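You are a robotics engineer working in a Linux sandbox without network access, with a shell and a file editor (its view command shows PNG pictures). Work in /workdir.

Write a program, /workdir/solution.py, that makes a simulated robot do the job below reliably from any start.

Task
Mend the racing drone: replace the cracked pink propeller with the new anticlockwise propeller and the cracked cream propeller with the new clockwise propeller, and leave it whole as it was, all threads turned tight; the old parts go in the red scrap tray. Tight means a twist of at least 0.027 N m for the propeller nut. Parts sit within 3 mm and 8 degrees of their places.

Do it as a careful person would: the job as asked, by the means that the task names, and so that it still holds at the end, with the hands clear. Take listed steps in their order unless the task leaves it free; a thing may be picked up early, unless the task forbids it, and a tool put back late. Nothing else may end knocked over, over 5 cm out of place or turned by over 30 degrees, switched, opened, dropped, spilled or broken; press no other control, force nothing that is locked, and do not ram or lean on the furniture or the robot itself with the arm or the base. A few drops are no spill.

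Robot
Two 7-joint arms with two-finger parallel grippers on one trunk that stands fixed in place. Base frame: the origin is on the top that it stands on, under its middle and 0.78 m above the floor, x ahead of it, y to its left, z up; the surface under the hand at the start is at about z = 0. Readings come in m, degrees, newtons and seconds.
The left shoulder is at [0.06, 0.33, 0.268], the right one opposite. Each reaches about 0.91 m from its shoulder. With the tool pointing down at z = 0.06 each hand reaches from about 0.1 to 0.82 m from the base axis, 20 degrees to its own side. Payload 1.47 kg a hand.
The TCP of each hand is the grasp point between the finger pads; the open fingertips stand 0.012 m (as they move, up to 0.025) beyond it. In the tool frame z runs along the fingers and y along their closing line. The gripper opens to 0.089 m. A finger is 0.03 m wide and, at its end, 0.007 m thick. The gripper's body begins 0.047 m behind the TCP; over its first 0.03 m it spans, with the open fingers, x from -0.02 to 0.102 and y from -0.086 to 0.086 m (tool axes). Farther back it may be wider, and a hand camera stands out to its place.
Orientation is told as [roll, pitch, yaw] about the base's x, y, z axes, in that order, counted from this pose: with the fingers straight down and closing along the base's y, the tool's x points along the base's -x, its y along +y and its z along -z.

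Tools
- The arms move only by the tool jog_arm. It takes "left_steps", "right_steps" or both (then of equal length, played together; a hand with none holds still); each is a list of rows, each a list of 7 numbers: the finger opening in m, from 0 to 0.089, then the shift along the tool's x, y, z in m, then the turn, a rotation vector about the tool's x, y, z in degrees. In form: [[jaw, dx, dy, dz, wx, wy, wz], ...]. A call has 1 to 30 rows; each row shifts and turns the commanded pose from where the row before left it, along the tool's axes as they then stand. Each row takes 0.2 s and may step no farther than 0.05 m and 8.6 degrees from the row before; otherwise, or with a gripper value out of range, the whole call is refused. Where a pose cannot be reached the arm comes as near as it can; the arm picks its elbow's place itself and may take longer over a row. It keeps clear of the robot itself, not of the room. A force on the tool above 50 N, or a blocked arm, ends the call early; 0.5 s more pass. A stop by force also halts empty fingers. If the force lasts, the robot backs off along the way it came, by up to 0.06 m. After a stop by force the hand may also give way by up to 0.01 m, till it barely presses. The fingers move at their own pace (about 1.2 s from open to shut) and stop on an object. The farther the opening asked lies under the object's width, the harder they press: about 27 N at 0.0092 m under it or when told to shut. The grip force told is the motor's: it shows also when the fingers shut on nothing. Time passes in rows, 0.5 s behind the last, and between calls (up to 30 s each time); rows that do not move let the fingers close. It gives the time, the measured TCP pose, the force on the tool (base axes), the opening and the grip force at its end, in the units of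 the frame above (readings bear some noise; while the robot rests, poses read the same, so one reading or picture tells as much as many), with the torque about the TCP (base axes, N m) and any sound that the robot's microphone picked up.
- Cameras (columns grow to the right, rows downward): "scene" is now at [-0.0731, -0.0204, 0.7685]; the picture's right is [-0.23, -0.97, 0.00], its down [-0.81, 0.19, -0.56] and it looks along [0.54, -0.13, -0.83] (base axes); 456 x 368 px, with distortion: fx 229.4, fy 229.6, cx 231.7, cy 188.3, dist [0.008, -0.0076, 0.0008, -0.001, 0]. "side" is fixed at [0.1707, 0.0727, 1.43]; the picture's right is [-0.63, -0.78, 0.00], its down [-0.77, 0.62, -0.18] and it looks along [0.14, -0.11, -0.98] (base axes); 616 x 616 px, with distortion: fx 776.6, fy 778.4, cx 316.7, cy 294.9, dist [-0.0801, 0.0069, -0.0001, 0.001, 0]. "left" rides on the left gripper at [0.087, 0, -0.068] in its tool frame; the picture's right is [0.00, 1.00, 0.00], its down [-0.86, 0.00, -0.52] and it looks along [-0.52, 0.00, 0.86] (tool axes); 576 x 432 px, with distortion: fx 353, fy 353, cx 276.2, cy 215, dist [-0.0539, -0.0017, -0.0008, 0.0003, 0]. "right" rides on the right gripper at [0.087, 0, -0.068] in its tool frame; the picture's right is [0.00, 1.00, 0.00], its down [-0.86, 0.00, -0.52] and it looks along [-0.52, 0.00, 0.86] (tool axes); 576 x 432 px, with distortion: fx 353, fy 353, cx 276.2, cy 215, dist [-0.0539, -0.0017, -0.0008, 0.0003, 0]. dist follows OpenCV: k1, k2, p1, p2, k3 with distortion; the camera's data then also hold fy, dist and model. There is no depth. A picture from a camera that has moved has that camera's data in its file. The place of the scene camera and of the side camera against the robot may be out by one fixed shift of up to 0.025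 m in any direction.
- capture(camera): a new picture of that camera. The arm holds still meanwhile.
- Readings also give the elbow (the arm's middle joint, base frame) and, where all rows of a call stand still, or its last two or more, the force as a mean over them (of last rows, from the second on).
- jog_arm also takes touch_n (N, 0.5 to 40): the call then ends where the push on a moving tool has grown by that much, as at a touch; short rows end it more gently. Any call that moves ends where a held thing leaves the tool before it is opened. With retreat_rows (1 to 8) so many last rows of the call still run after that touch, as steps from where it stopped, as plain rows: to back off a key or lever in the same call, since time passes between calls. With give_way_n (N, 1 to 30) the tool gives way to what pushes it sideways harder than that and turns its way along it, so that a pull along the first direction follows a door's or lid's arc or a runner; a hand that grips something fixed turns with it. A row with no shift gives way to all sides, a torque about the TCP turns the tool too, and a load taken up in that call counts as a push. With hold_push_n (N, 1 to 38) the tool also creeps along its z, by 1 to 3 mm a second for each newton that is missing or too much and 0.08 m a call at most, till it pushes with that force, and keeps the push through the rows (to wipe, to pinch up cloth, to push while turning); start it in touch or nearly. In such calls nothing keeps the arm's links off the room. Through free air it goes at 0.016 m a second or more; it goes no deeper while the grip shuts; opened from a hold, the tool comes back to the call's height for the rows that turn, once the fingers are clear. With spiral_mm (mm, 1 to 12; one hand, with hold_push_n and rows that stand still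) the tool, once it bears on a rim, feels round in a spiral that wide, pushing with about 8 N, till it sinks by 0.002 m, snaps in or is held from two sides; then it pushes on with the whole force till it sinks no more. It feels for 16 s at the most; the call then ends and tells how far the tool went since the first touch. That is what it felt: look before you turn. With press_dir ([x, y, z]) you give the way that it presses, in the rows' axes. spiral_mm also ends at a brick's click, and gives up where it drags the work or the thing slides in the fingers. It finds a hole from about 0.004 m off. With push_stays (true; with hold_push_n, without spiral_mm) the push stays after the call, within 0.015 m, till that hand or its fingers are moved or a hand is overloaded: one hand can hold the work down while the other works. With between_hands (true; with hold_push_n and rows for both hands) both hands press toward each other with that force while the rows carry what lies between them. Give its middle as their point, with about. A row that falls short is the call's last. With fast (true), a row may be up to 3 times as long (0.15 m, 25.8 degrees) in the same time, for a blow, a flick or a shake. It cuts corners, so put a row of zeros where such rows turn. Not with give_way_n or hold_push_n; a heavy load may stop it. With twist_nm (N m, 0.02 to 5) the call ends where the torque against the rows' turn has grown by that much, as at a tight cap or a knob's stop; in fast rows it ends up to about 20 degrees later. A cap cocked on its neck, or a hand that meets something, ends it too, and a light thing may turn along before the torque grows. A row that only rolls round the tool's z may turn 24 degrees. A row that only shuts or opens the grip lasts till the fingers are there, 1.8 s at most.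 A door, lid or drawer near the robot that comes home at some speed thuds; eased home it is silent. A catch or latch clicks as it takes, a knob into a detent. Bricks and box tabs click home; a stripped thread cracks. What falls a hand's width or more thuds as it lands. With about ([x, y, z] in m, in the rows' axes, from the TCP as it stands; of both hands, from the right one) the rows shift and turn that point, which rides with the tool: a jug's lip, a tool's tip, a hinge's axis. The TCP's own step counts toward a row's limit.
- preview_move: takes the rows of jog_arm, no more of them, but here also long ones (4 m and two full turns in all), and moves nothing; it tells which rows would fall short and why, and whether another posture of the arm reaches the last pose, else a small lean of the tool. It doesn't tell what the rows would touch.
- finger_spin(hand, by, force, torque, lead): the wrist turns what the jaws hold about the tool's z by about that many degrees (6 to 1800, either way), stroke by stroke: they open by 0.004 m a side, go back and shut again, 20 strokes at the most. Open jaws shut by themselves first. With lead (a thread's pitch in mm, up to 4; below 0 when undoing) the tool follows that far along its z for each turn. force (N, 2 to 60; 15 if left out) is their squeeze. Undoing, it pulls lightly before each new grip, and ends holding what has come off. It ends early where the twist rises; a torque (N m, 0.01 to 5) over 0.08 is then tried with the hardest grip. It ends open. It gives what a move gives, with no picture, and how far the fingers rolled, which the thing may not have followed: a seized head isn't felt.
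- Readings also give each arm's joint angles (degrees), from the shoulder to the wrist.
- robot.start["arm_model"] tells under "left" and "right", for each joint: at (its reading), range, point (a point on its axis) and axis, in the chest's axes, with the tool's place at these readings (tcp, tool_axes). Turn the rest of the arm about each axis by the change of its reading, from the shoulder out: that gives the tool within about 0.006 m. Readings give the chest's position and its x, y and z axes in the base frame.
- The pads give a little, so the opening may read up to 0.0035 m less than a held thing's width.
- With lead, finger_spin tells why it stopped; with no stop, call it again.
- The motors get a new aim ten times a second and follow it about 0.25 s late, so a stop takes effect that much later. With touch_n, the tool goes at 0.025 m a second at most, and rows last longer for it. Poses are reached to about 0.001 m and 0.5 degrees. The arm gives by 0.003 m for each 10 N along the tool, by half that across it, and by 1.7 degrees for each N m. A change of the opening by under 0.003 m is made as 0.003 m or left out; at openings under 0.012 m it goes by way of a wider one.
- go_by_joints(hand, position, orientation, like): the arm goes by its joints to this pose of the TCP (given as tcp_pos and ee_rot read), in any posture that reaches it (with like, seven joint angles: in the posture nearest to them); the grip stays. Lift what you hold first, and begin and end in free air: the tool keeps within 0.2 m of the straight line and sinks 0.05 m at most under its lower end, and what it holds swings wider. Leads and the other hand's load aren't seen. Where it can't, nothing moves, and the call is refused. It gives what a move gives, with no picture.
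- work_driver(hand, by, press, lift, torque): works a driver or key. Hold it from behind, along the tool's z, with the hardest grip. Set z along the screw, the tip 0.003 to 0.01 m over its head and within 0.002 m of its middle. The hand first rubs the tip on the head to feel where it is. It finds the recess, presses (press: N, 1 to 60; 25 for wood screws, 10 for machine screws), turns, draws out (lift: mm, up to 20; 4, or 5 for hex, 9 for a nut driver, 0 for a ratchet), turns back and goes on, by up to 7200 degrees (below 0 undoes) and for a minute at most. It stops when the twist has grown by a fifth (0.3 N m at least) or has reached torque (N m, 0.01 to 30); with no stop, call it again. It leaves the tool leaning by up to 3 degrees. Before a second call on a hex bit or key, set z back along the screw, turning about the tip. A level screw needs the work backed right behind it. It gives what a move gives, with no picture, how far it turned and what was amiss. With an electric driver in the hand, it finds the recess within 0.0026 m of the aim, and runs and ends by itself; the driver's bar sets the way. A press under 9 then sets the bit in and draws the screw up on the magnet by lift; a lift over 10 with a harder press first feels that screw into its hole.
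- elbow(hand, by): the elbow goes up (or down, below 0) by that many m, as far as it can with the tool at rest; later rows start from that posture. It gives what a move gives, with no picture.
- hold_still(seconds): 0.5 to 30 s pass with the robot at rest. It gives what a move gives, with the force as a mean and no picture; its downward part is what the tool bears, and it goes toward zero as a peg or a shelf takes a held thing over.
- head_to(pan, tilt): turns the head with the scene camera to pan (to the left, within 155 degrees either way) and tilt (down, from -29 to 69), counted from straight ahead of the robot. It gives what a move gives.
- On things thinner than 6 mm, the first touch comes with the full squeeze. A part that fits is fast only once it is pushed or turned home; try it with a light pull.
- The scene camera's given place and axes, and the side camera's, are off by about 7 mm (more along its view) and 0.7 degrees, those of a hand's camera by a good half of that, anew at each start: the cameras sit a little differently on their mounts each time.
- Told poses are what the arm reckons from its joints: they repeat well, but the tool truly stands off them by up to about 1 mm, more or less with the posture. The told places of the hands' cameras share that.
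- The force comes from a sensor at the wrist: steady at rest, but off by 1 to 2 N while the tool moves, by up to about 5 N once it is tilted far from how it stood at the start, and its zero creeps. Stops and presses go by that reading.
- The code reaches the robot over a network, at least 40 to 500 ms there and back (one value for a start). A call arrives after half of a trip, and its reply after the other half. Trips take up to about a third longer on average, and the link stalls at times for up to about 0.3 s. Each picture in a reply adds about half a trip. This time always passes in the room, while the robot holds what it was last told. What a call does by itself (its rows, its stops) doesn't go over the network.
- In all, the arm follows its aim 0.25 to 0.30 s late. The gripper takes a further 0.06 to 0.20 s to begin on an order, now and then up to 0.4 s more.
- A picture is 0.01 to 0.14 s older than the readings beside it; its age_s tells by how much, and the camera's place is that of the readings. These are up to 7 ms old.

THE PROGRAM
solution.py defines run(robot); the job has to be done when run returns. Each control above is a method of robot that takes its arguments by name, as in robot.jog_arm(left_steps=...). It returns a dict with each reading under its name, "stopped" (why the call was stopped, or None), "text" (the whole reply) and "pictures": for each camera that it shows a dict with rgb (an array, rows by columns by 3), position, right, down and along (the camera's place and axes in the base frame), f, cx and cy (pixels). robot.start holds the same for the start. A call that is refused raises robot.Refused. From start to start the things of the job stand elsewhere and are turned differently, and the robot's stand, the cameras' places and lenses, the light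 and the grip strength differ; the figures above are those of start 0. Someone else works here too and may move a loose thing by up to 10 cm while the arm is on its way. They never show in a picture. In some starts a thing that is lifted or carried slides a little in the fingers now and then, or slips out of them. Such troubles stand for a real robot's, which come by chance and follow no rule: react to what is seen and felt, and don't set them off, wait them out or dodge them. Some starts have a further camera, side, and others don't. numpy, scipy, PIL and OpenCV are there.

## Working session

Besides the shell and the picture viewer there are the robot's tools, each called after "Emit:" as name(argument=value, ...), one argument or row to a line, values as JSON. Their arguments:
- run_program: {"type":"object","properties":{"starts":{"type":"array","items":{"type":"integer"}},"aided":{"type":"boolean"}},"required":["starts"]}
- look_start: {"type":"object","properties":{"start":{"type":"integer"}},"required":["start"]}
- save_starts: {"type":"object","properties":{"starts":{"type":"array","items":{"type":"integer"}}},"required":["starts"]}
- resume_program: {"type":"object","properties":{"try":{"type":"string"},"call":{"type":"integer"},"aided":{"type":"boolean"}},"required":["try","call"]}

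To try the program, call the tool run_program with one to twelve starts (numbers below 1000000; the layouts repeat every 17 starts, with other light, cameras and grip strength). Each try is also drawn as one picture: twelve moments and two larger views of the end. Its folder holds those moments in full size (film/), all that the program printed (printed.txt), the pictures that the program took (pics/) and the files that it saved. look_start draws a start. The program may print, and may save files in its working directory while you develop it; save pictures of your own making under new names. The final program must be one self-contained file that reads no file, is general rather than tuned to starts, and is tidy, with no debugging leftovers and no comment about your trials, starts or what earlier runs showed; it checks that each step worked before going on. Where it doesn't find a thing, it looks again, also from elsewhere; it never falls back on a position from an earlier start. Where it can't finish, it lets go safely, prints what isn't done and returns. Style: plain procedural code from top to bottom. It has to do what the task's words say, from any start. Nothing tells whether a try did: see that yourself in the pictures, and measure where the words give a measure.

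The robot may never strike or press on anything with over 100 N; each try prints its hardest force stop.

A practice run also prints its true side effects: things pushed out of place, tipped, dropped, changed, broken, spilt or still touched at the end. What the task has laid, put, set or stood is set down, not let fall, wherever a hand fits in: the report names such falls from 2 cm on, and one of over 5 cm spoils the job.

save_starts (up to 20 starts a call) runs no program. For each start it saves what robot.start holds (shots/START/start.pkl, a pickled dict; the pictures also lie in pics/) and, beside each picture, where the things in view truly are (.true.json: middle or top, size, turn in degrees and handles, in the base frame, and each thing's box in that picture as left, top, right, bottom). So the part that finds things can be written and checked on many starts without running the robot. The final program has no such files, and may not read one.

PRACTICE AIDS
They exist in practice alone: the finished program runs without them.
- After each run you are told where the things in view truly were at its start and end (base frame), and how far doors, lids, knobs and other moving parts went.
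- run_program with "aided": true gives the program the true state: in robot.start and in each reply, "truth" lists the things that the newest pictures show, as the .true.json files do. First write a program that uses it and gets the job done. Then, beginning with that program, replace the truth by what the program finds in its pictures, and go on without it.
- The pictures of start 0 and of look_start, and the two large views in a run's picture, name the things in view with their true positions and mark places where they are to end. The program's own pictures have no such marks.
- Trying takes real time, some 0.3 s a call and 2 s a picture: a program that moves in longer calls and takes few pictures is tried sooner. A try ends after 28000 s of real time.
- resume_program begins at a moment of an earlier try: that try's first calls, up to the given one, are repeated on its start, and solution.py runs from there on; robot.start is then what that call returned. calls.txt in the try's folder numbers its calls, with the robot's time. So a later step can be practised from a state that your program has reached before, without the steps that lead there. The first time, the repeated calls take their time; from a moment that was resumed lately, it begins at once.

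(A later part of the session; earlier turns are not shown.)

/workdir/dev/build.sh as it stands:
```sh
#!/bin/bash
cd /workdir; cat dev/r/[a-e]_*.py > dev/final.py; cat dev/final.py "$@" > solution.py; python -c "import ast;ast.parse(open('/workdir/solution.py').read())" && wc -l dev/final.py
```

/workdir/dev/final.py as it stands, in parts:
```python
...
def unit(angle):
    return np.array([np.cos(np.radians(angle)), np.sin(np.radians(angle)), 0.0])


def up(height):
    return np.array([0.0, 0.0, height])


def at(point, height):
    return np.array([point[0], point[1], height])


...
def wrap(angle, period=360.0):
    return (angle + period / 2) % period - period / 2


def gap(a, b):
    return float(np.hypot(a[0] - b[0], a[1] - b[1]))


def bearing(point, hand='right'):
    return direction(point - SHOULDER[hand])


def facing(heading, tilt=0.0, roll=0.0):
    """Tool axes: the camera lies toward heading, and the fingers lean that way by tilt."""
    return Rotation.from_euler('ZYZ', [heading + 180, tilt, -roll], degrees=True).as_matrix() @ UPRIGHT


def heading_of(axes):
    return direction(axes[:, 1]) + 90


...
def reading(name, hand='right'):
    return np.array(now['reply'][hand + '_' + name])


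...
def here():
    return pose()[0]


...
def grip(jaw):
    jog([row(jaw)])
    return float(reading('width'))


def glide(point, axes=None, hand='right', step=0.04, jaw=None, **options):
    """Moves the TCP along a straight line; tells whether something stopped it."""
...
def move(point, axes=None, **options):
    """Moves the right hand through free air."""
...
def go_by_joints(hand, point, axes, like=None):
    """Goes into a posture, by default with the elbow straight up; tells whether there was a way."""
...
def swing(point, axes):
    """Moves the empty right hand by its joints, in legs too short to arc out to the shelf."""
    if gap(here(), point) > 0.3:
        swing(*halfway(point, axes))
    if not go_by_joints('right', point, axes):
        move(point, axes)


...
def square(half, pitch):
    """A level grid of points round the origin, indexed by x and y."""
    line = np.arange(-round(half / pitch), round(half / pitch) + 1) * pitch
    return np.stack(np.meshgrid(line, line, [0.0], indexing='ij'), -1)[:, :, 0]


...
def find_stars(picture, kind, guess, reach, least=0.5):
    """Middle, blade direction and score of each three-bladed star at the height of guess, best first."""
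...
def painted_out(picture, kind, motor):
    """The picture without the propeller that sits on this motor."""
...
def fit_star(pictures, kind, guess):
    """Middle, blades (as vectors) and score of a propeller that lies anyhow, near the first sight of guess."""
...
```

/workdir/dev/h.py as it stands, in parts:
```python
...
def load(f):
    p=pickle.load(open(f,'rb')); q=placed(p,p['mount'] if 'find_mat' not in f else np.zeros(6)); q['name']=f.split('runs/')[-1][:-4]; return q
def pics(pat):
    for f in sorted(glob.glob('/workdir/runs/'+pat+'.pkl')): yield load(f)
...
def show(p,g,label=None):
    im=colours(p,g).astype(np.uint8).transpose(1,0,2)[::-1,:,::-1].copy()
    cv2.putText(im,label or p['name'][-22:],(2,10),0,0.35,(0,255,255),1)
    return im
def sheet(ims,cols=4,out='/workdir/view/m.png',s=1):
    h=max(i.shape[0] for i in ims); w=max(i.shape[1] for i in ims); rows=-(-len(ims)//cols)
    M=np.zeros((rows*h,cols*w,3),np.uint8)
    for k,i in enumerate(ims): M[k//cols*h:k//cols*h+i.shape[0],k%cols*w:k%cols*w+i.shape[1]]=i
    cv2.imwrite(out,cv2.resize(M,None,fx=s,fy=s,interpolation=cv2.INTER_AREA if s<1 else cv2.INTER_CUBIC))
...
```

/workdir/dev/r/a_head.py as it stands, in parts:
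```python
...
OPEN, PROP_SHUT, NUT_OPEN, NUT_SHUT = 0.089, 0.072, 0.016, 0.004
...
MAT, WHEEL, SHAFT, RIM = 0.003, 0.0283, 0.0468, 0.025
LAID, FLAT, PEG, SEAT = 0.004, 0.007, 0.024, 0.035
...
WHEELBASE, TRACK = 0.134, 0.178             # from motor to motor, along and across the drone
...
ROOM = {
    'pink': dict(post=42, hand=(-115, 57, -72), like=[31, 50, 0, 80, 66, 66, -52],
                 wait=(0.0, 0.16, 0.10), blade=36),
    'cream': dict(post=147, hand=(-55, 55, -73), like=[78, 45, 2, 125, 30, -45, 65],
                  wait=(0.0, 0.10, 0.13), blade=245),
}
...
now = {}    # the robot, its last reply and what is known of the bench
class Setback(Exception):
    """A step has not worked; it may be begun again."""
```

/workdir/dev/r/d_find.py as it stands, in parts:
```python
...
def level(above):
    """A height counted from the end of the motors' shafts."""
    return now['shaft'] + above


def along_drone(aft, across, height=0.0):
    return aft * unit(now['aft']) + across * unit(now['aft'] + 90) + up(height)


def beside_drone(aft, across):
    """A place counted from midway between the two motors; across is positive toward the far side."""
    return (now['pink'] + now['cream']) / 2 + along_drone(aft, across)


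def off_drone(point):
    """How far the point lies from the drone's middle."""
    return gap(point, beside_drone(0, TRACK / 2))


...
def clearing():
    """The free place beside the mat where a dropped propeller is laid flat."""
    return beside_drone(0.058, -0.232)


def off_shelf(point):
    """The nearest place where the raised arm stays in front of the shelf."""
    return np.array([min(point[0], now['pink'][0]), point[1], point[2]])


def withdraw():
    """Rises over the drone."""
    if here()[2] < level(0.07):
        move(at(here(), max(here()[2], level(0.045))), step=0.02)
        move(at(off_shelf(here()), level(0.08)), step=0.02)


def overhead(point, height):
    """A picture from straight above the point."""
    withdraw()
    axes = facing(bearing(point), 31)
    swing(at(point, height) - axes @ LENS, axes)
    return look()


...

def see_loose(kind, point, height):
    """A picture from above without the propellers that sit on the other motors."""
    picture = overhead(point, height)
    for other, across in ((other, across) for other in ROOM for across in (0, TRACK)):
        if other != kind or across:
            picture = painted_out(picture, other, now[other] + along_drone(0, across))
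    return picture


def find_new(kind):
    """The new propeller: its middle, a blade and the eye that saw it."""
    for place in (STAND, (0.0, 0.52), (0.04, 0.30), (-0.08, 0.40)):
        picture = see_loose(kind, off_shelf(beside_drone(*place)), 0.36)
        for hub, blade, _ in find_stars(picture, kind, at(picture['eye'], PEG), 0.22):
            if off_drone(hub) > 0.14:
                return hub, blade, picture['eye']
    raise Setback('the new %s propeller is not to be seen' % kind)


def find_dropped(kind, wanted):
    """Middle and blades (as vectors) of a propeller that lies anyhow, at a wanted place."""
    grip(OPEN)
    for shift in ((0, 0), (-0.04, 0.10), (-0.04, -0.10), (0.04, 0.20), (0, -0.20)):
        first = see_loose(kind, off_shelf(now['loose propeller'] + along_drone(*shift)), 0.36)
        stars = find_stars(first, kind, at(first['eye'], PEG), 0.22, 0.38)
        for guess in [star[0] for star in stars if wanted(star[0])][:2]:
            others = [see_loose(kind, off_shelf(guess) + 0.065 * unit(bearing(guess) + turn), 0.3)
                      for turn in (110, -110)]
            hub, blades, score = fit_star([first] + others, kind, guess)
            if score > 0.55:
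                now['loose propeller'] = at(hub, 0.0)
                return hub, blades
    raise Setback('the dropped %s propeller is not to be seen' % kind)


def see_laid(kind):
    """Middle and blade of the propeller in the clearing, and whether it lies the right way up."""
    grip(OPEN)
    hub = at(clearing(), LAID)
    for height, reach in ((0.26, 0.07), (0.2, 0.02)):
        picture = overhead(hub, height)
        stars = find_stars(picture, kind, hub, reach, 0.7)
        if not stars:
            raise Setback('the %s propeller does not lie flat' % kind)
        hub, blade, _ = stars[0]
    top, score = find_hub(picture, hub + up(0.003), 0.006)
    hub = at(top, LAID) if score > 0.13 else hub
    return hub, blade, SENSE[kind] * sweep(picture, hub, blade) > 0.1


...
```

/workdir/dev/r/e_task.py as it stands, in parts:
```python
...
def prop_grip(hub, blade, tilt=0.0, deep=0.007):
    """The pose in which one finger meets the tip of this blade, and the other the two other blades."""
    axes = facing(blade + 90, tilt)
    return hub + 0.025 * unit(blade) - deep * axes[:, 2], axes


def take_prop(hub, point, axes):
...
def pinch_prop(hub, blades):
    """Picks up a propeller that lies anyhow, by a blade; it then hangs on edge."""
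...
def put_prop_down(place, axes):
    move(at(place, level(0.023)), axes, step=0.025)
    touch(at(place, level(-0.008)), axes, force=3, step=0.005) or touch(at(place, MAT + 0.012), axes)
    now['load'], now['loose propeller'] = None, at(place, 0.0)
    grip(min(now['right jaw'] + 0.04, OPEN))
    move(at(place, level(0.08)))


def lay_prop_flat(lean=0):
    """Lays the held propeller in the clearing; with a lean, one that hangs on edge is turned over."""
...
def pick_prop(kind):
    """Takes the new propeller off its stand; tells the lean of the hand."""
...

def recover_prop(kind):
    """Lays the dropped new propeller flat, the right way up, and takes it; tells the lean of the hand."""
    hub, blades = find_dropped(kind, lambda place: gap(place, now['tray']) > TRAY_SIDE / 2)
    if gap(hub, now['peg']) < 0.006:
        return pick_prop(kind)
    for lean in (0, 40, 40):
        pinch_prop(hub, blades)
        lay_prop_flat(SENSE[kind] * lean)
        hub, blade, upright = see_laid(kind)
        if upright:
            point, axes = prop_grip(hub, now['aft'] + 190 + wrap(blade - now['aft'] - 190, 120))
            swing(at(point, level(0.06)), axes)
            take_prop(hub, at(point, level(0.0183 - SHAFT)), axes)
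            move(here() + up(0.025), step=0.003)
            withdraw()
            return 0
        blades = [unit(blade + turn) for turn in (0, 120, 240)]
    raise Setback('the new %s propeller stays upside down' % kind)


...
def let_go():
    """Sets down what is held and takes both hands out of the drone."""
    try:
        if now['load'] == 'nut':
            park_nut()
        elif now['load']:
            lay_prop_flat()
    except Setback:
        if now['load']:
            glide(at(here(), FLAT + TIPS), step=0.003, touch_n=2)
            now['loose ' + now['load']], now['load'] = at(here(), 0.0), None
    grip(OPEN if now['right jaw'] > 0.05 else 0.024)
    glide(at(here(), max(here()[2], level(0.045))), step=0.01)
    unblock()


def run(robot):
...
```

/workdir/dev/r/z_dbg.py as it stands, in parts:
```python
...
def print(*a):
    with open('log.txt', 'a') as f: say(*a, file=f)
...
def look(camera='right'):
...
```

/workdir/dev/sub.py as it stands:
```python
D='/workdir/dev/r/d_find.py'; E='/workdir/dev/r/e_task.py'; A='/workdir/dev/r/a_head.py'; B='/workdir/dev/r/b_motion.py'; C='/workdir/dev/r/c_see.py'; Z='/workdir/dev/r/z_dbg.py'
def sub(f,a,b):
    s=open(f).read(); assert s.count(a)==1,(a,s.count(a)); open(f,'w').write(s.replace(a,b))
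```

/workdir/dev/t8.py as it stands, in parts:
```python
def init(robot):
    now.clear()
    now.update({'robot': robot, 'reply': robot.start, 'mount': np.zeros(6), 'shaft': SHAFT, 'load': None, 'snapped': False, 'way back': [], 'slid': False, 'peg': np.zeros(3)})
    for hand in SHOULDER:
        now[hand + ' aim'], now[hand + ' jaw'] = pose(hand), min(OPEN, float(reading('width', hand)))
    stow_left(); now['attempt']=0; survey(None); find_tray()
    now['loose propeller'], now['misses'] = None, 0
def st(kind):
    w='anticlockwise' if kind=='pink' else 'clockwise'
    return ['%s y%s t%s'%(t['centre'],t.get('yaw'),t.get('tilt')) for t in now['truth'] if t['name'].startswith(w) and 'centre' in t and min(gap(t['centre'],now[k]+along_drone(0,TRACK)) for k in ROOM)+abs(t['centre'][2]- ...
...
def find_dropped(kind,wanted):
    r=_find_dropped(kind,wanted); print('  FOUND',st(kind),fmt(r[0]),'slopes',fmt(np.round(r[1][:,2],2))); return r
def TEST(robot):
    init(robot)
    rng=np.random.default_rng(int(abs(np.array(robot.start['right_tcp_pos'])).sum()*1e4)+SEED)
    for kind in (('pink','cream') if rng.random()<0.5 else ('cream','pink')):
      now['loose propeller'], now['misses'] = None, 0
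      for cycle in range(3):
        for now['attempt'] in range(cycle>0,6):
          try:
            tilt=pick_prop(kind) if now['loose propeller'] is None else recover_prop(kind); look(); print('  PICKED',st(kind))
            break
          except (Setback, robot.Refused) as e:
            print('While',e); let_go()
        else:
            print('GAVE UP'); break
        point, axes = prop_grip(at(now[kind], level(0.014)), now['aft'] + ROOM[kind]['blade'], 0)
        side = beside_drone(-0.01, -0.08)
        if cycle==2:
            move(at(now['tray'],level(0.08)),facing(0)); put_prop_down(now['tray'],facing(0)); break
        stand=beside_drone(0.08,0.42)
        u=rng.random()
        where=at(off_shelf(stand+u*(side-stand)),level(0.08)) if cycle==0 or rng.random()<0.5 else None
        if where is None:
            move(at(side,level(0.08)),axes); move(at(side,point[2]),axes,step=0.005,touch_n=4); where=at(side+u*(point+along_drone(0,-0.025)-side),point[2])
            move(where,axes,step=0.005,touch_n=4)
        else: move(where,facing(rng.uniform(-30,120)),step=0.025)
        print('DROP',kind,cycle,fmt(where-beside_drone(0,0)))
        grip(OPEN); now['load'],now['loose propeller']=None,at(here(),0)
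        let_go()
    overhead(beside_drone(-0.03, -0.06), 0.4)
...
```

```bash
cd /workdir && cat > /tmp/ed.py <<'EOF'
exec(open('dev/sub.py').read())
sub(B,"""    if not go_by_joints('right', point, axes):
        move(point, axes)
""","""    if not go_by_joints('right', point, axes) and glide(point, axes):
        raise Setback('the right hand met something on its way')
""")
sub(E,"""    grip(min(now['right jaw'] + 0.04, OPEN))
    move(at(place, level(0.08)))""","""    grip(min(now['right jaw'] + 0.04, OPEN))
    move(at(place, level(0.08)), facing(heading_of(axes)), step=0.015)""")
sub(E,"""    glide(at(here(), max(here()[2], level(0.045))), step=0.01)
""","""    glide(at(here(), max(here()[2], level(0.045))), step=0.01)
    if here()[2] < level(0.04):
        glide(at(off_shelf(here()), level(0.08)), facing(bearing(here())), step=0.005, touch_n=6)
""")
sub(E,"""            point, axes = prop_grip(hub, now['aft'] + 190 + wrap(blade - now['aft'] - 190, 120))
            swing(at(point, level(0.06)), axes)
            take_prop(hub, at(point, level(0.0183 - SHAFT)), axes)
            move(here() + up(0.025), step=0.003)
            withdraw()
            return 0
""","""            pick_laid(hub, blade)
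            return 0
""")
sub(E,'''def recover_prop(''','''def pick_laid(hub, blade):
    """Takes the propeller that lies in the clearing, with the fingertips sliding on the bench."""
    point, axes = prop_grip(hub, now['aft'] + 190 + wrap(blade - now['aft'] - 190, 120))
    swing(at(point, level(0.06)), axes)
    take_prop(hub, at(point, level(now.get('Z', 0.0155) - SHAFT)), axes)
    move(here() + up(0.025), step=0.003)
    withdraw()


def recover_prop(''')
EOF
python /tmp/ed.py; python - <<'EOF'
s=open('/workdir/dev/t8.py').read()
s=s[:s.index('def TEST')]+'''
def TEST(robot):
    init(robot)
    rng=np.random.default_rng(int(abs(np.array(robot.start['right_tcp_pos'])).sum()*1e4))
    kind='pink' if rng.random()<0.5 else 'cream'
    pick_prop(kind)
    for now['Z'] in (0.0155,0.014,0.0165)*3:
        try:
            if now['load']: lay_prop_flat()
            else:
                pinch_prop(*find_dropped(kind,lambda p: True)); lay_prop_flat()
            hub,blade,upright=see_laid(kind)
            print('TRY',kind,now['Z'],upright)
            pick_laid(hub,blade); look(); w=reading('width')
            point, axes = prop_grip(at(now[kind], level(0.03)), now['aft'] + ROOM[kind]['blade'], 0)
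            move(at(beside_drone(-0.01, -0.08),level(0.08)),axes,step=0.025); look()
            print('RES',w,reading('width'),st(kind))
        except Setback as e:
            print('RES',e); let_go()
'''
open('/workdir/dev/t9.py','w').write(s)
EOF
dev/build.sh dev/r/z_dbg.py dev/t9.py
```

```text
1270 dev/final.py
```

Emit:
run_program(
  starts=[120,123,132],
  aided=true,
)

```text
start 120: the program ran to its end; ended at 564 s after 297 calls; force stops 0; side effects: none; picture: runs/050_start120/film.png
truly, at the start (base frame, m): clockwise propeller middle [0.461, -0.15, 0.035], turned -90.0 degrees; anticlockwise propeller middle [0.552, 0.17, 0.024], turned -73.0 degrees; anticlockwise propeller middle [0.332, -0.146, 0.035], turned -90.0 degrees; clockwise propeller middle [0.588, 0.044, 0.024], turned -73.0 degrees; propeller nut middle [0.472, -0.156, 0.041], turned -90.0 degrees; propeller nut middle [0.473, -0.334, 0.041], turned -90.0 degrees; propeller nut middle [0.339, -0.337, 0.041], turned -90.0 degrees; cracked pink propeller middle [0.483, -0.338, 0.035], turned -90.0 degrees; cracked cream propeller middle [0.346, -0.328, 0.035], turned -90.0 degrees; red scrap tray top [0.295, -0.605, 0.004], turned -90.0 degrees; coiled cable middle [0.688, -0.494, 0.467], turned -4.0 degrees; rear right motor middle [0.472, -0.156, 0.022], turned to -0.0 degrees (shut 0.0, open 360.0); first screw box lid middle [0.555, -0.088, 0.01], turned to -0.0 degrees (shut 0.0, open 150.0); battery connector middle [0.415, -0.21, 0.055], turned to 67.1 degrees (shut 0.0, open 82.0); second screw box lid middle [0.555, -0.128, 0.01], turned to -0.0 degrees (shut 0.0, open 150.0); propeller stand middle [0.55, 0.099, 0.015], turned -73.0 degrees
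truly, at the end (base frame, m): clockwise propeller middle [0.461, -0.15, 0.035], turned -90.0 degrees; anticlockwise propeller middle [0.375, -0.373, 0.017], turned -132.0 degrees; anticlockwise propeller middle [0.332, -0.146, 0.035], turned -90.0 degrees; clockwise propeller middle [0.588, 0.044, 0.024], turned -73.0 degrees; propeller nut middle [0.472, -0.156, 0.041], turned -90.0 degrees; propeller nut middle [0.473, -0.334, 0.041], turned -90.0 degrees; propeller nut middle [0.339, -0.337, 0.041], turned -88.0 degrees; cracked pink propeller middle [0.483, -0.338, 0.035], turned -90.0 degrees; cracked cream propeller middle [0.346, -0.328, 0.035], turned -88.0 degrees; red scrap tray top [0.295, -0.605, 0.004], turned -90.0 degrees; red scrap tray middle [0.295, -0.605, 0.013], turned -90.0 degrees; soldering iron cord middle [0.485, -0.727, 0.037]; spare arm middle [0.289, 0.445, 0.005], turned -90.0 degrees; spare motor middle [0.362, 0.497, 0.02], turned -35.0 degrees; spare arm middle [0.317, 0.445, 0.005], turned -90.0 degrees; spare parts tray middle [0.327, 0.445, 0.009], turned -90.0 degrees
truly, parts that move: rear right motor turns from 0 (shut) to 360 (open) degrees: -0 at the start, -0 to -0 on the way, 0 at the end; first screw box lid turns from 0 (shut) to 150 (open) degrees: -0 at the start, -0 to -0 on the way, -0 at the end; battery connector turns from 0 (shut) to 82 (open) degrees: 67.1 at the start, 67.1 to 67.1 on the way, 67.1 at the end; second screw box lid turns from 0 (shut) to 150 (open) degrees: -0 at the start, -0 to -0 on the way, -0 at the end; front left motor turns from 0 (shut) to 360 (open) degrees: -0 at the start, -0 to 1.7 on the way, 1.7 at the end; front right motor turns from 0 (shut) to 360 (open) degrees: -0 at the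 start, -0 to -0 on the way, -0 at the end; rear left motor turns from 0 (shut) to 360 (open) degrees: -0 at the start, -0 to -0 on the way, 0 at the end; temperature dial turns from 0 (shut) to 270 (open) degrees: 0 at the start, 0 to 0 on the way, 0 at the end

start 123: the program ran to its end; ended at 436 s after 250 calls; force stops 0; side effects: prop fr is still touched; picture: runs/050_start123/film.png
truly, at the start (base frame, m): clockwise propeller middle [0.411, -0.05, 0.035], turned -90.0 degrees; anticlockwise propeller middle [0.429, 0.264, 0.024], turned -87.0 degrees; anticlockwise propeller middle [0.282, -0.046, 0.035], turned -90.0 degrees; clockwise propeller middle [0.433, 0.133, 0.024], turned -87.0 degrees; propeller nut middle [0.422, -0.056, 0.041], turned -90.0 degrees; propeller nut middle [0.423, -0.234, 0.041], turned -90.0 degrees; propeller nut middle [0.286, -0.058, 0.041], turned -90.0 degrees; propeller nut middle [0.289, -0.237, 0.041], turned -90.0 degrees; cracked pink propeller middle [0.433, -0.238, 0.035], turned -90.0 degrees; cracked cream propeller middle [0.296, -0.228, 0.035], turned -90.0 degrees; red scrap tray top [0.245, -0.505, 0.004], turned -90.0 degrees; soldering iron middle [0.613, -0.542, 0.113], turned -91.0 degrees; soldering iron cord middle [0.435, -0.627, 0.037]; drinking glass middle [0.555, -0.438, 0.052], turned -90.0 degrees; tip sponge middle [0.568, -0.55, 0.041], turned -90.0 degrees; coiled cable middle [0.638, -0.394, 0.467], turned -4.0 degrees
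truly, at the end (base frame, m): clockwise propeller middle [0.411, -0.05, 0.035], turned -90.0 degrees; anticlockwise propeller middle [0.429, 0.265, 0.024], turned -87.0 degrees; anticlockwise propeller middle [0.282, -0.046, 0.035], turned -90.0 degrees; clockwise propeller middle [0.369, -0.303, 0.114], turned -178.0 degrees; propeller nut middle [0.422, -0.056, 0.041], turned -90.0 degrees; propeller nut middle [0.423, -0.234, 0.041], turned -90.0 degrees; propeller nut middle [0.286, -0.058, 0.041], turned -90.0 degrees; propeller nut middle [0.289, -0.237, 0.041], turned -90.0 degrees; cracked pink propeller middle [0.433, -0.238, 0.035], turned -90.0 degrees; cracked cream propeller middle [0.296, -0.228, 0.035], turned -90.0 degrees; red scrap tray top [0.245, -0.505, 0.004], turned -90.0 degrees; front left motor middle [0.289, -0.237, 0.022], turned to -0.0 degrees (shut 0.0, open 360.0); rear left motor middle [0.423, -0.234, 0.022], turned to -0.0 degrees (shut 0.0, open 360.0); racing drone middle [0.353, -0.147, 0.047], turned -90.0 degrees; silicone repair mat middle [0.383, -0.166, 0.004], turned -90.0 degrees; battery connector middle [0.365, -0.11, 0.055], turned to 67.1 degrees (shut 0.0, open 82.0)
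truly, parts that move: battery connector turns from 0 (shut) to 82 (open) degrees: 67.1 at the start, 67.1 to 67.1 on the way, 67.1 at the end; front right motor turns from 0 (shut) to 360 (open) degrees: -0 at the start, -0 to -0 on the way, -0 at the end; front left motor turns from 0 (shut) to 360 (open) degrees: -0 at the start, -0 to -0 on the way, -0 at the end; rear left motor turns from 0 (shut) to 360 (open) degrees: -0 at the start, -0 to -0 on the way, -0 at the end; rear right motor turns from 0 (shut) to 360 (open) degrees: -0 at the start, -0 to -0 on the way, -0 at the end; first screw box lid turns from 0 (shut) to 150 (open) degrees: -0 at the start, -0 to -0 on the way, -0 at the end; second screw box lid turns from 0 (shut) to 150 (open) degrees: -0 at the start, -0 to -0 on the way, -0 at the end; temperature dial turns from 0 (shut) to 270 (open) degrees: 0 at the start, 0 to 0 on the way, 0 at the end

start 132: the program ran to its end; ended at 557 s after 310 calls; force stops 0; side effects: prop rr is still touched; picture: runs/050_start132/film.png
truly, at the start (base frame, m): clockwise propeller middle [0.461, -0.05, 0.035], turned -90.0 degrees; anticlockwise propeller middle [0.486, 0.276, 0.024], turned -81.0 degrees; anticlockwise propeller middle [0.332, -0.046, 0.035], turned -90.0 degrees; clockwise propeller middle [0.505, 0.147, 0.024], turned -81.0 degrees; propeller nut middle [0.472, -0.056, 0.041], turned -90.0 degrees; propeller nut middle [0.473, -0.234, 0.041], turned -90.0 degrees; propeller nut middle [0.336, -0.058, 0.041], turned -90.0 degrees; propeller nut middle [0.339, -0.237, 0.041], turned -90.0 degrees; cracked pink propeller middle [0.483, -0.238, 0.035], turned -90.0 degrees; cracked cream propeller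 middle [0.346, -0.228, 0.035], turned -90.0 degrees; red scrap tray top [0.295, -0.505, 0.004], turned -90.0 degrees; battery connector middle [0.415, -0.11, 0.055], turned to 67.1 degrees (shut 0.0, open 82.0); rear right motor middle [0.472, -0.056, 0.022], turned to -0.0 degrees (shut 0.0, open 360.0); first screw box lid middle [0.555, 0.012, 0.01], turned to -0.0 degrees (shut 0.0, open 150.0); second screw box lid middle [0.555, -0.028, 0.01], turned to -0.0 degrees (shut 0.0, open 150.0); coiled cable middle [0.688, -0.394, 0.467], turned -4.0 degrees
truly, at the end (base frame, m): clockwise propeller middle [0.461, -0.05, 0.035], turned -90.0 degrees; anticlockwise propeller middle [0.385, -0.33, 0.113], turned -63.0 degrees; anticlockwise propeller middle [0.332, -0.046, 0.035], turned -90.0 degrees; clockwise propeller middle [0.505, 0.147, 0.024], turned -81.0 degrees; propeller nut middle [0.472, -0.056, 0.041], turned -90.0 degrees; propeller nut middle [0.473, -0.234, 0.041], turned -90.0 degrees; propeller nut middle [0.336, -0.058, 0.041], turned -90.0 degrees; propeller nut middle [0.339, -0.237, 0.041], turned -90.0 degrees; cracked pink propeller middle [0.483, -0.238, 0.035], turned -90.0 degrees; cracked cream propeller middle [0.346, -0.228, 0.035], turned -90.0 degrees; red scrap tray top [0.295, -0.505, 0.004], turned -90.0 degrees; front left motor middle [0.339, -0.237, 0.022], turned to -0.0 degrees (shut 0.0, open 360.0); rear left motor middle [0.473, -0.234, 0.022], turned to -0.0 degrees (shut 0.0, open 360.0); racing drone middle [0.403, -0.147, 0.047], turned -90.0 degrees; silicone repair mat middle [0.433, -0.166, 0.004], turned -90.0 degrees; battery connector middle [0.415, -0.11, 0.055], turned to 67.1 degrees (shut 0.0, open 82.0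)
truly, parts that move: battery connector turns from 0 (shut) to 82 (open) degrees: 67.1 at the start, 67.1 to 67.1 on the way, 67.1 at the end; rear right motor turns from 0 (shut) to 360 (open) degrees: -0 at the start, -0 to -0 on the way, -0 at the end; first screw box lid turns from 0 (shut) to 150 (open) degrees: -0 at the start, -0 to -0 on the way, -0 at the end; second screw box lid turns from 0 (shut) to 150 (open) degrees: -0 at the start, -0 to -0 on the way, -0 at the end; front left motor turns from 0 (shut) to 360 (open) degrees: -0 at the start, -0 to -0 on the way, -0 at the end; front right motor turns from 0 (shut) to 360 (open) degrees: -0 at the start, -0 to -0 on the way, -0 at the end; rear left motor turns from 0 (shut) to 360 (open) degrees: -0 at the start, -0 to -0 on the way, -0 at the end; third screw box lid turns from 0 (shut) to 150 (open) degrees: -0 at the start, -0 to -0 on the way, -0 at the end
```

```bash
cd /workdir && for d in runs/050_*; do echo == $d; grep -h "^TRY\|^RES\|take_prop" $d/log.txt | sed -e 's/take_prop *t[0-9]* c[0-9]* \[[-0-9.]*, [-0-9.]*, /z/; s/ T-*0.[0-9]*//; s/\[.\[[^]]*\] y[-0-9.]*//' | tr '\n' ' ' | sed 's/TRY/\n/g' | cut -c1-130; echo; done
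```

```text
== runs/050_start120
   z0.0326] h-6 w0.0788 F[-0.2, 0.2, 2.1] 
 pink 0.0155 True    z0.0165] h-71 w0.0788 F[-1.1, 0.6, 2.8] RES 0.0788 0.0788  t6'] RES the propeller slipped out of the fingers 
 pink 0.0165 True    z0.0172] h-88 w0.0788 F[-0.2, 0.3, 0.4] RES 0.0788 0.0788  t1'] RES the propeller slipped out of the fingers 
 pink 0.014 True    z0.0158] h-91 w0.0803 F[-2.6, 1.0, 4.9] RES the propeller slipped out of the fingers 
 pink 0.0165 True    z0.0176] h-89 w0.0796 F[-1.3, 0.2, 2.4] RES 0.0796 0.0796  t5'] 
 pink 0.0155 True    z0.0164] h-68 w0.0800 F[-0.5, 0.1, 2.6] RES the propeller slipped out of the fingers 
 pink 0.014 True    z0.0158] h-88 w0.0803 F[-1.3, 0.4, 3.0] RES the propeller slipped out of the fingers RES the dropped pink prop

== runs/050_start123
   z0.0314] h73 w0.0792 F[-0.5, 0.3, 0.6] 
 cream 0.0155 True    z0.0166] h-66 w0.0785 F[-0.8, 0.7, 3.7] RES 0.0785 0.0785  t4'] 
 cream 0.014 True    z0.0164] h-61 w0.0792 F[0.1, 2.3, 4.8] RES 0.0792 0.0792  t0'] 
 cream 0.0165 True    z0.0175] h-64 w0.0785 F[-0.7, 0.0, 0.7] RES 0.0785 0.0785  t5'] 
 cream 0.0155 True    z0.0163] h-61 w0.0787 F[-1.4, 0.4, 2.9] RES 0.0787 0.0787  t3'] 
 cream 0.014 True    z0.0164] h-61 w0.0792 F[-2.7, -1.2, 5.3] RES 0.0792 0.0792  t1'] 
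 cream 0.0165 True    z0.0185] h-64 w0.0780 F[0.7, 0.2, 2.5] RES the propeller slipped out of the fingers 
 cream 0.0155 True    z0.0164] h-46 w0.0787 F[-0.4, 0.2, 0.9] RES 0.0787 0.0787  t2'] 
 cream 0.014 True    z0.0165] h-63 w0.0785 F[-1.1, -0.9, 4.5] RES 0.0785 0.0785  t5'] 
 cream 0.0165 True    z0.0173] h-62 w0.0785 F[-0.8, 0.8, 3.1] RES 0.0785 0.078  t4'] 

== runs/050_start132
   z0.0314] h106 w0.0804 F[-0.2, -0.2, 1.6] 
 pink 0.0155 True    z0.0163] h-68 w0.0804 F[1.6, -0.7, 2.5] RES 0.0804 0.0804  t4'] 
 pink 0.014 True    z0.0158] h-68 w0.0804 F[-2.8, -0.9, 5.3] RES 0.0804 0.0804  t4'] 
 pink 0.0165 True    z0.0191] h-67 w0.0789 F[0.1, 1.1, 4.0] RES the propeller slipped out of the fingers 
 pink 0.0155 True    z0.0162] h-91 w0.0808 F[1.0, -0.9, 2.3] RES 0.0808 0.0808  t7'] 
 pink 0.014 True RES the fingers do not get hold of the propeller 
 pink 0.0165 True RES the fingers do not get hold of the propeller 
 pink 0.0155 True    z0.0169] h-90 w0.0804 F[1.9, -0.7, 2.3] RES 0.0804 0.0804  t7'] 
 pink 0.014 True    z0.0159] h-70 w0.0808 F[-0.9, -0.1, 3.6] RES 0.0808 0.0808  t3'] 
 pink 0.0165 True    z0.0183] h-65 w0.0796 F[1.3, 0.9, 2.4] RES 0.0796 0.0796  t4'] 
```

```bash
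cd /workdir && sed -i "s/level(now.get('Z', 0.0155) - SHAFT)/level(0.0155 - SHAFT)/" dev/r/e_task.py && tail -8 runs/050_start120/log.txt | cut -c1-200; grep -B4 "not to be seen" runs/049_start132/log.txt | cut -c1-200 | sed 's/\[\[.*\]\], //'; cat > /tmp/t.py <<'EOF'
exec(open('/workdir/dev/h.py').read())
ims=[]
for run,sel in (('050_start120',slice(-5,None)),('049_start132',slice(0,5))):
    for p in list(pics(run+'/*find_dropped'))[sel]:
        now.update(p['now']); q=p
        for o in ROOM:
            for a in (0,TRACK): q=painted_out(q,o,now[o]+along_drone(0,a))
        t=[t for t in p['truth'] if t['name'].startswith('anticlock') and t['centre'][2]<0.03 and t['centre'][1]<-0.2]
        c=np.array(t[0]['centre']) if t else now['loose propeller']
        s=find_stars(q,'pink',at(p['eye'],PEG),0.22,0.2)
        print(p['name'],p['eye'],[(round(x[2],2),int(1000*gap(x[0],c))) for x in s])
        ims.append(show(q,c+square(0.1,0.0009)))
sheet(ims,5)
EOF
python /tmp/t.py
```

```text
TRY pink 0.014 True
   touch False t515 c274 [0.4503, -0.5714, 0.0147] h-88 w0.0889 F[-0.1, 0.2, -0.2] T0.01
   take_prop  t517 c275 [0.4504, -0.5719, 0.0158] h-88 w0.0803 F[-1.3, 0.4, 3.0] T0.02
    !! t530 c281 [0.4005, -0.4172, 0.1273] h126 w0.0690 F[0.0, -0.1, -0.1] T0.00 jog_arm stopped in row 14 (right hand): the held thing left the tool; the commanded pose is now th []
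RES the propeller slipped out of the fingers
== let_go () t530 c281 [0.4005, -0.4172, 0.1273] h126 w0.0690 F[0.0, -0.1, -0.1] T0.00
RES the dropped pink propeller is not to be seen
== let_go () t559 c295 [0.3765, -0.5913, 0.2569] h-39 w0.0889 F[-0.1, 1.4, 0.2] T-0.10
  PICKED ['[0.449, 0.275, 0.12] y-80.0 t0']
DROP pink 0 [0.0008, -0.0261, 0.1268]
== let_go () t67 c41 [0.4013, -0.2613, 0.1259] h78 w0.0887 F[-0.2, 0.1, 0.1] T0.00
   fit_star ([0.384, -0.2748, 0.0294], 0.5194) #21 ['anticlockwise  [0.392, -0.275, 0.017] y-135.0 t52']
While the dropped pink propeller is not to be seen
050_start120/047_find_dropped [ 0.4011 -0.416   0.3602] [(0.27, 13), (0.24, 226)]
050_start120/048_find_dropped [ 0.3571 -0.3172  0.3607] [(0.24, 64), (0.22, 19)]
050_start120/049_find_dropped [ 0.3644 -0.5172  0.3607] [(0.33, 8)]
050_start120/050_find_dropped [ 0.4334 -0.2146  0.3605] [(0.23, 16), (0.21, 68)]
050_start120/051_find_dropped [ 0.4073 -0.6151  0.3606] []
049_start132/015_find_dropped [ 0.4015 -0.2633  0.3608] [(0.23, 12), (0.21, 72)]
049_start132/016_find_dropped [ 0.358  -0.1646  0.361 ] [(0.23, 12)]
049_start132/017_find_dropped [ 0.3656 -0.366   0.3612] [(0.27, 11), (0.27, 149), (0.22, 185)]
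049_start132/018_find_dropped [ 0.4345 -0.0604  0.3613] []
049_start132/019_find_dropped [ 0.4089 -0.4637  0.361 ] [(0.41, 13)]
```

View /workdir/view/m.png

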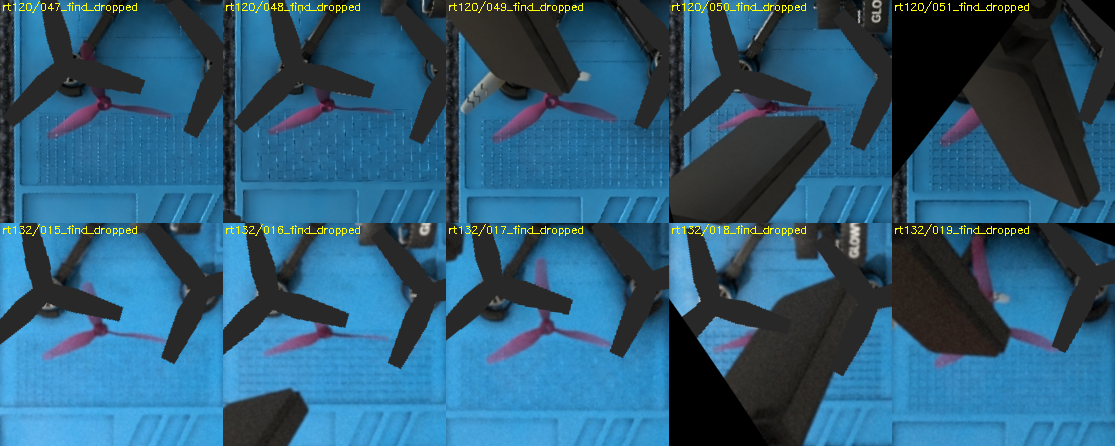

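```bash
cd /workdir && cat > /tmp/t.py <<'EOF'
exec(open('/workdir/dev/h.py').read())
from multiprocessing import Pool
jobs=[]
for run in sorted(glob.glob('/workdir/runs/049_*')):
    fs=sorted(glob.glob(run+'/*find_dropped.pkl'))
    z=[load(f)['eye'][2] for f in fs]
    for i in range(len(fs)-2):
        if z[i]>0.33 and z[i+1]<0.33 and z[i+2]<0.33: jobs.append(fs[i:i+3])
def work(fs):
    ps=[load(f) for f in fs]; now.update(ps[0]['now']); mid=(ps[1]['eye']+ps[2]['eye'])/2
    if gap(mid,clearing())<0.08 or off_drone(mid)>0.3: return ''
    out=ps[0]['name'][9:16]
    for kind,w in (('pink','anticlockwise'),('cream','clockwise')):
        ts=[t for t in ps[1]['truth'] if t['name'].startswith(w) and 'centre' in t and (abs(t['centre'][2]-0.0355)>0.003 or t.get('tilt',0)>4)]
        qs=[painted_out(painted_out(p,kind,now[kind]),kind,now[kind]+along_drone(0,TRACK)) for p in ps]
        s=[x for x in find_stars(qs[0],kind,at(qs[0]['eye'],PEG),0.22,0.18) if gap(x[0],now['tray'])>0.08][:3]
        for k,x in enumerate(s):
            hub,bl,sc=fit_star(qs,kind,x[0]); true=any(gap(hub,t['centre'])<0.025 for t in ts)
            if true or gap(x[0],mid)<0.15: out+=' %s%d%s%.2f/%.2f'%(kind[0],k,'=T' if true else ':',x[2],sc)
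    return out
with Pool(8) as P:
    for o in P.map(work,jobs):
        if o: print(o)
EOF
nproc; time python /tmp/t.py
```

```text
2
119/015 p0=T0.84/0.96 p1:0.23/0.53 p2:0.23/0.33 c0=T0.64/0.73 c1=T0.35/0.35 c2=T0.29/0.53
119/018 p0=T0.85/0.95 p1:0.23/0.58 p2:0.22/0.33 c0=T0.67/0.74 c2=T0.28/0.40
119/024 p0=T0.64/0.83 p1:0.23/0.39 p2:0.22/0.35 c2:0.34/0.38
119/038 c0=T0.85/0.94 c1:0.36/0.54
119/041 c0=T0.82/0.94 c1:0.43/0.64
119/047 p0:0.25/0.50 c0=T0.83/0.98 c1:0.41/0.53
120/015 p0=T0.67/0.80 p1:0.20/0.33 c0:0.46/0.49 c1:0.35/0.64
122/015 c0=T0.95/1.00 c1:0.32/0.49
122/021 c0=T0.93/0.98 c1:0.33/0.63 c2:0.33/0.48
122/030 p0=T0.81/0.93 p1:0.23/0.62 p2:0.21/0.33 c2:0.25/0.41
122/036 p0=T0.61/0.85 p1:0.27/0.50 c0:0.34/0.39
123/015 p0=T0.93/0.55 p2:0.24/0.59 c0=T0.86/1.00 c2:0.29/0.54
123/045 p0=T0.88/0.98 p1:0.23/0.48 p2:0.22/0.64 c0:0.32/0.51
124/021 p0=T0.90/0.79 c0=T0.95/1.00 c1:0.28/0.62
126/016 c0=T0.91/1.00 c2:0.31/0.60
126/022 p0:0.24/0.44 p1:0.20/0.48 c0=T0.83/0.98
126/031 p0=T0.74/0.95 p1=T0.22/0.51 p2:0.20/0.52 c0:0.41/0.54 c2:0.31/0.46
126/037 p0=T0.45/0.76 c1:0.34/0.54
127/031 p0=T0.60/0.81 c0=T0.91/1.00
127/037 p0=T0.76/0.93 p1:0.19/0.43 p2=T0.19/0.48 c0=T0.63/0.81
132/019 p0=T0.41/0.63
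132/026 p0=T0.42/0.64
132/051 p0=T0.91/0.67 c0=T0.55/0.86 c1:0.39/0.60
132/054 p0=T0.90/0.67 c0=T0.48/0.82 c2:0.37/0.53
real	1m53.139s
user	3m34.757s
sys	0m6.870s
```

```bash
cd /workdir && cat > /tmp/ed.py <<'EOF'
exec(open('dev/sub.py').read())
def between(f,a,b,new):
    s=open(f).read(); assert s.count(a)==1 and s.count(b)==1,(a,b); i,j=s.index(a),s.index(b); assert i<j
    open(f,'w').write(s[:i]+new+s[j:])
between(D,'def see_loose(','def find_new(','''def see_loose(kind, point, height):
    """A picture from above without the sound propeller of this colour on the drone's far side."""
    return painted_out(overhead(point, height), kind, now[kind] + along_drone(0, TRACK))


''')
between(D,'def find_dropped(','def see_laid(','''def find_dropped(kind, wanted):
    """Middle and blades (as vectors) of a propeller that lies anyhow, at a wanted place."""
    grip(OPEN)
    hub, blades, score = None, None, 0.0
    for shift in ((0, 0), (-0.04, 0.10), (-0.04, -0.10), (0.04, 0.20), (0, -0.20)):
        first = see_loose(kind, off_shelf(now['loose propeller'] + along_drone(*shift)), 0.36)
        stars = find_stars(first, kind, at(first['eye'], PEG), 0.22, 0.21)
        for guess in [star[0] for star in stars if wanted(star[0])][:2]:
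            if score < 0.72:
                others = [see_loose(kind, off_shelf(guess) + 0.065 * unit(bearing(guess) + turn), 0.3)
                          for turn in (110, -110)]
                fit = fit_star([first] + others, kind, guess)
                if fit[2] > score and wanted(fit[0]):
                    hub, blades, score = fit
        if score >= 0.72:
            break
    if score < 0.6:
        raise Setback('the dropped %s propeller is not to be seen' % kind)
    now['loose propeller'] = at(hub, 0.0)
    return hub, blades


''')
EOF
python /tmp/ed.py; sed -i "s/^CHANCE=.*/CHANCE={'remove_nut':0.35,'scrap_prop':0.25,'fit_prop':0.5,'fit_nut':0.35}/; s/^SEED=0/SEED=1/" dev/t6.py; dev/build.sh dev/r/z_dbg.py dev/t6.py
```

```text
1272 dev/final.py
```

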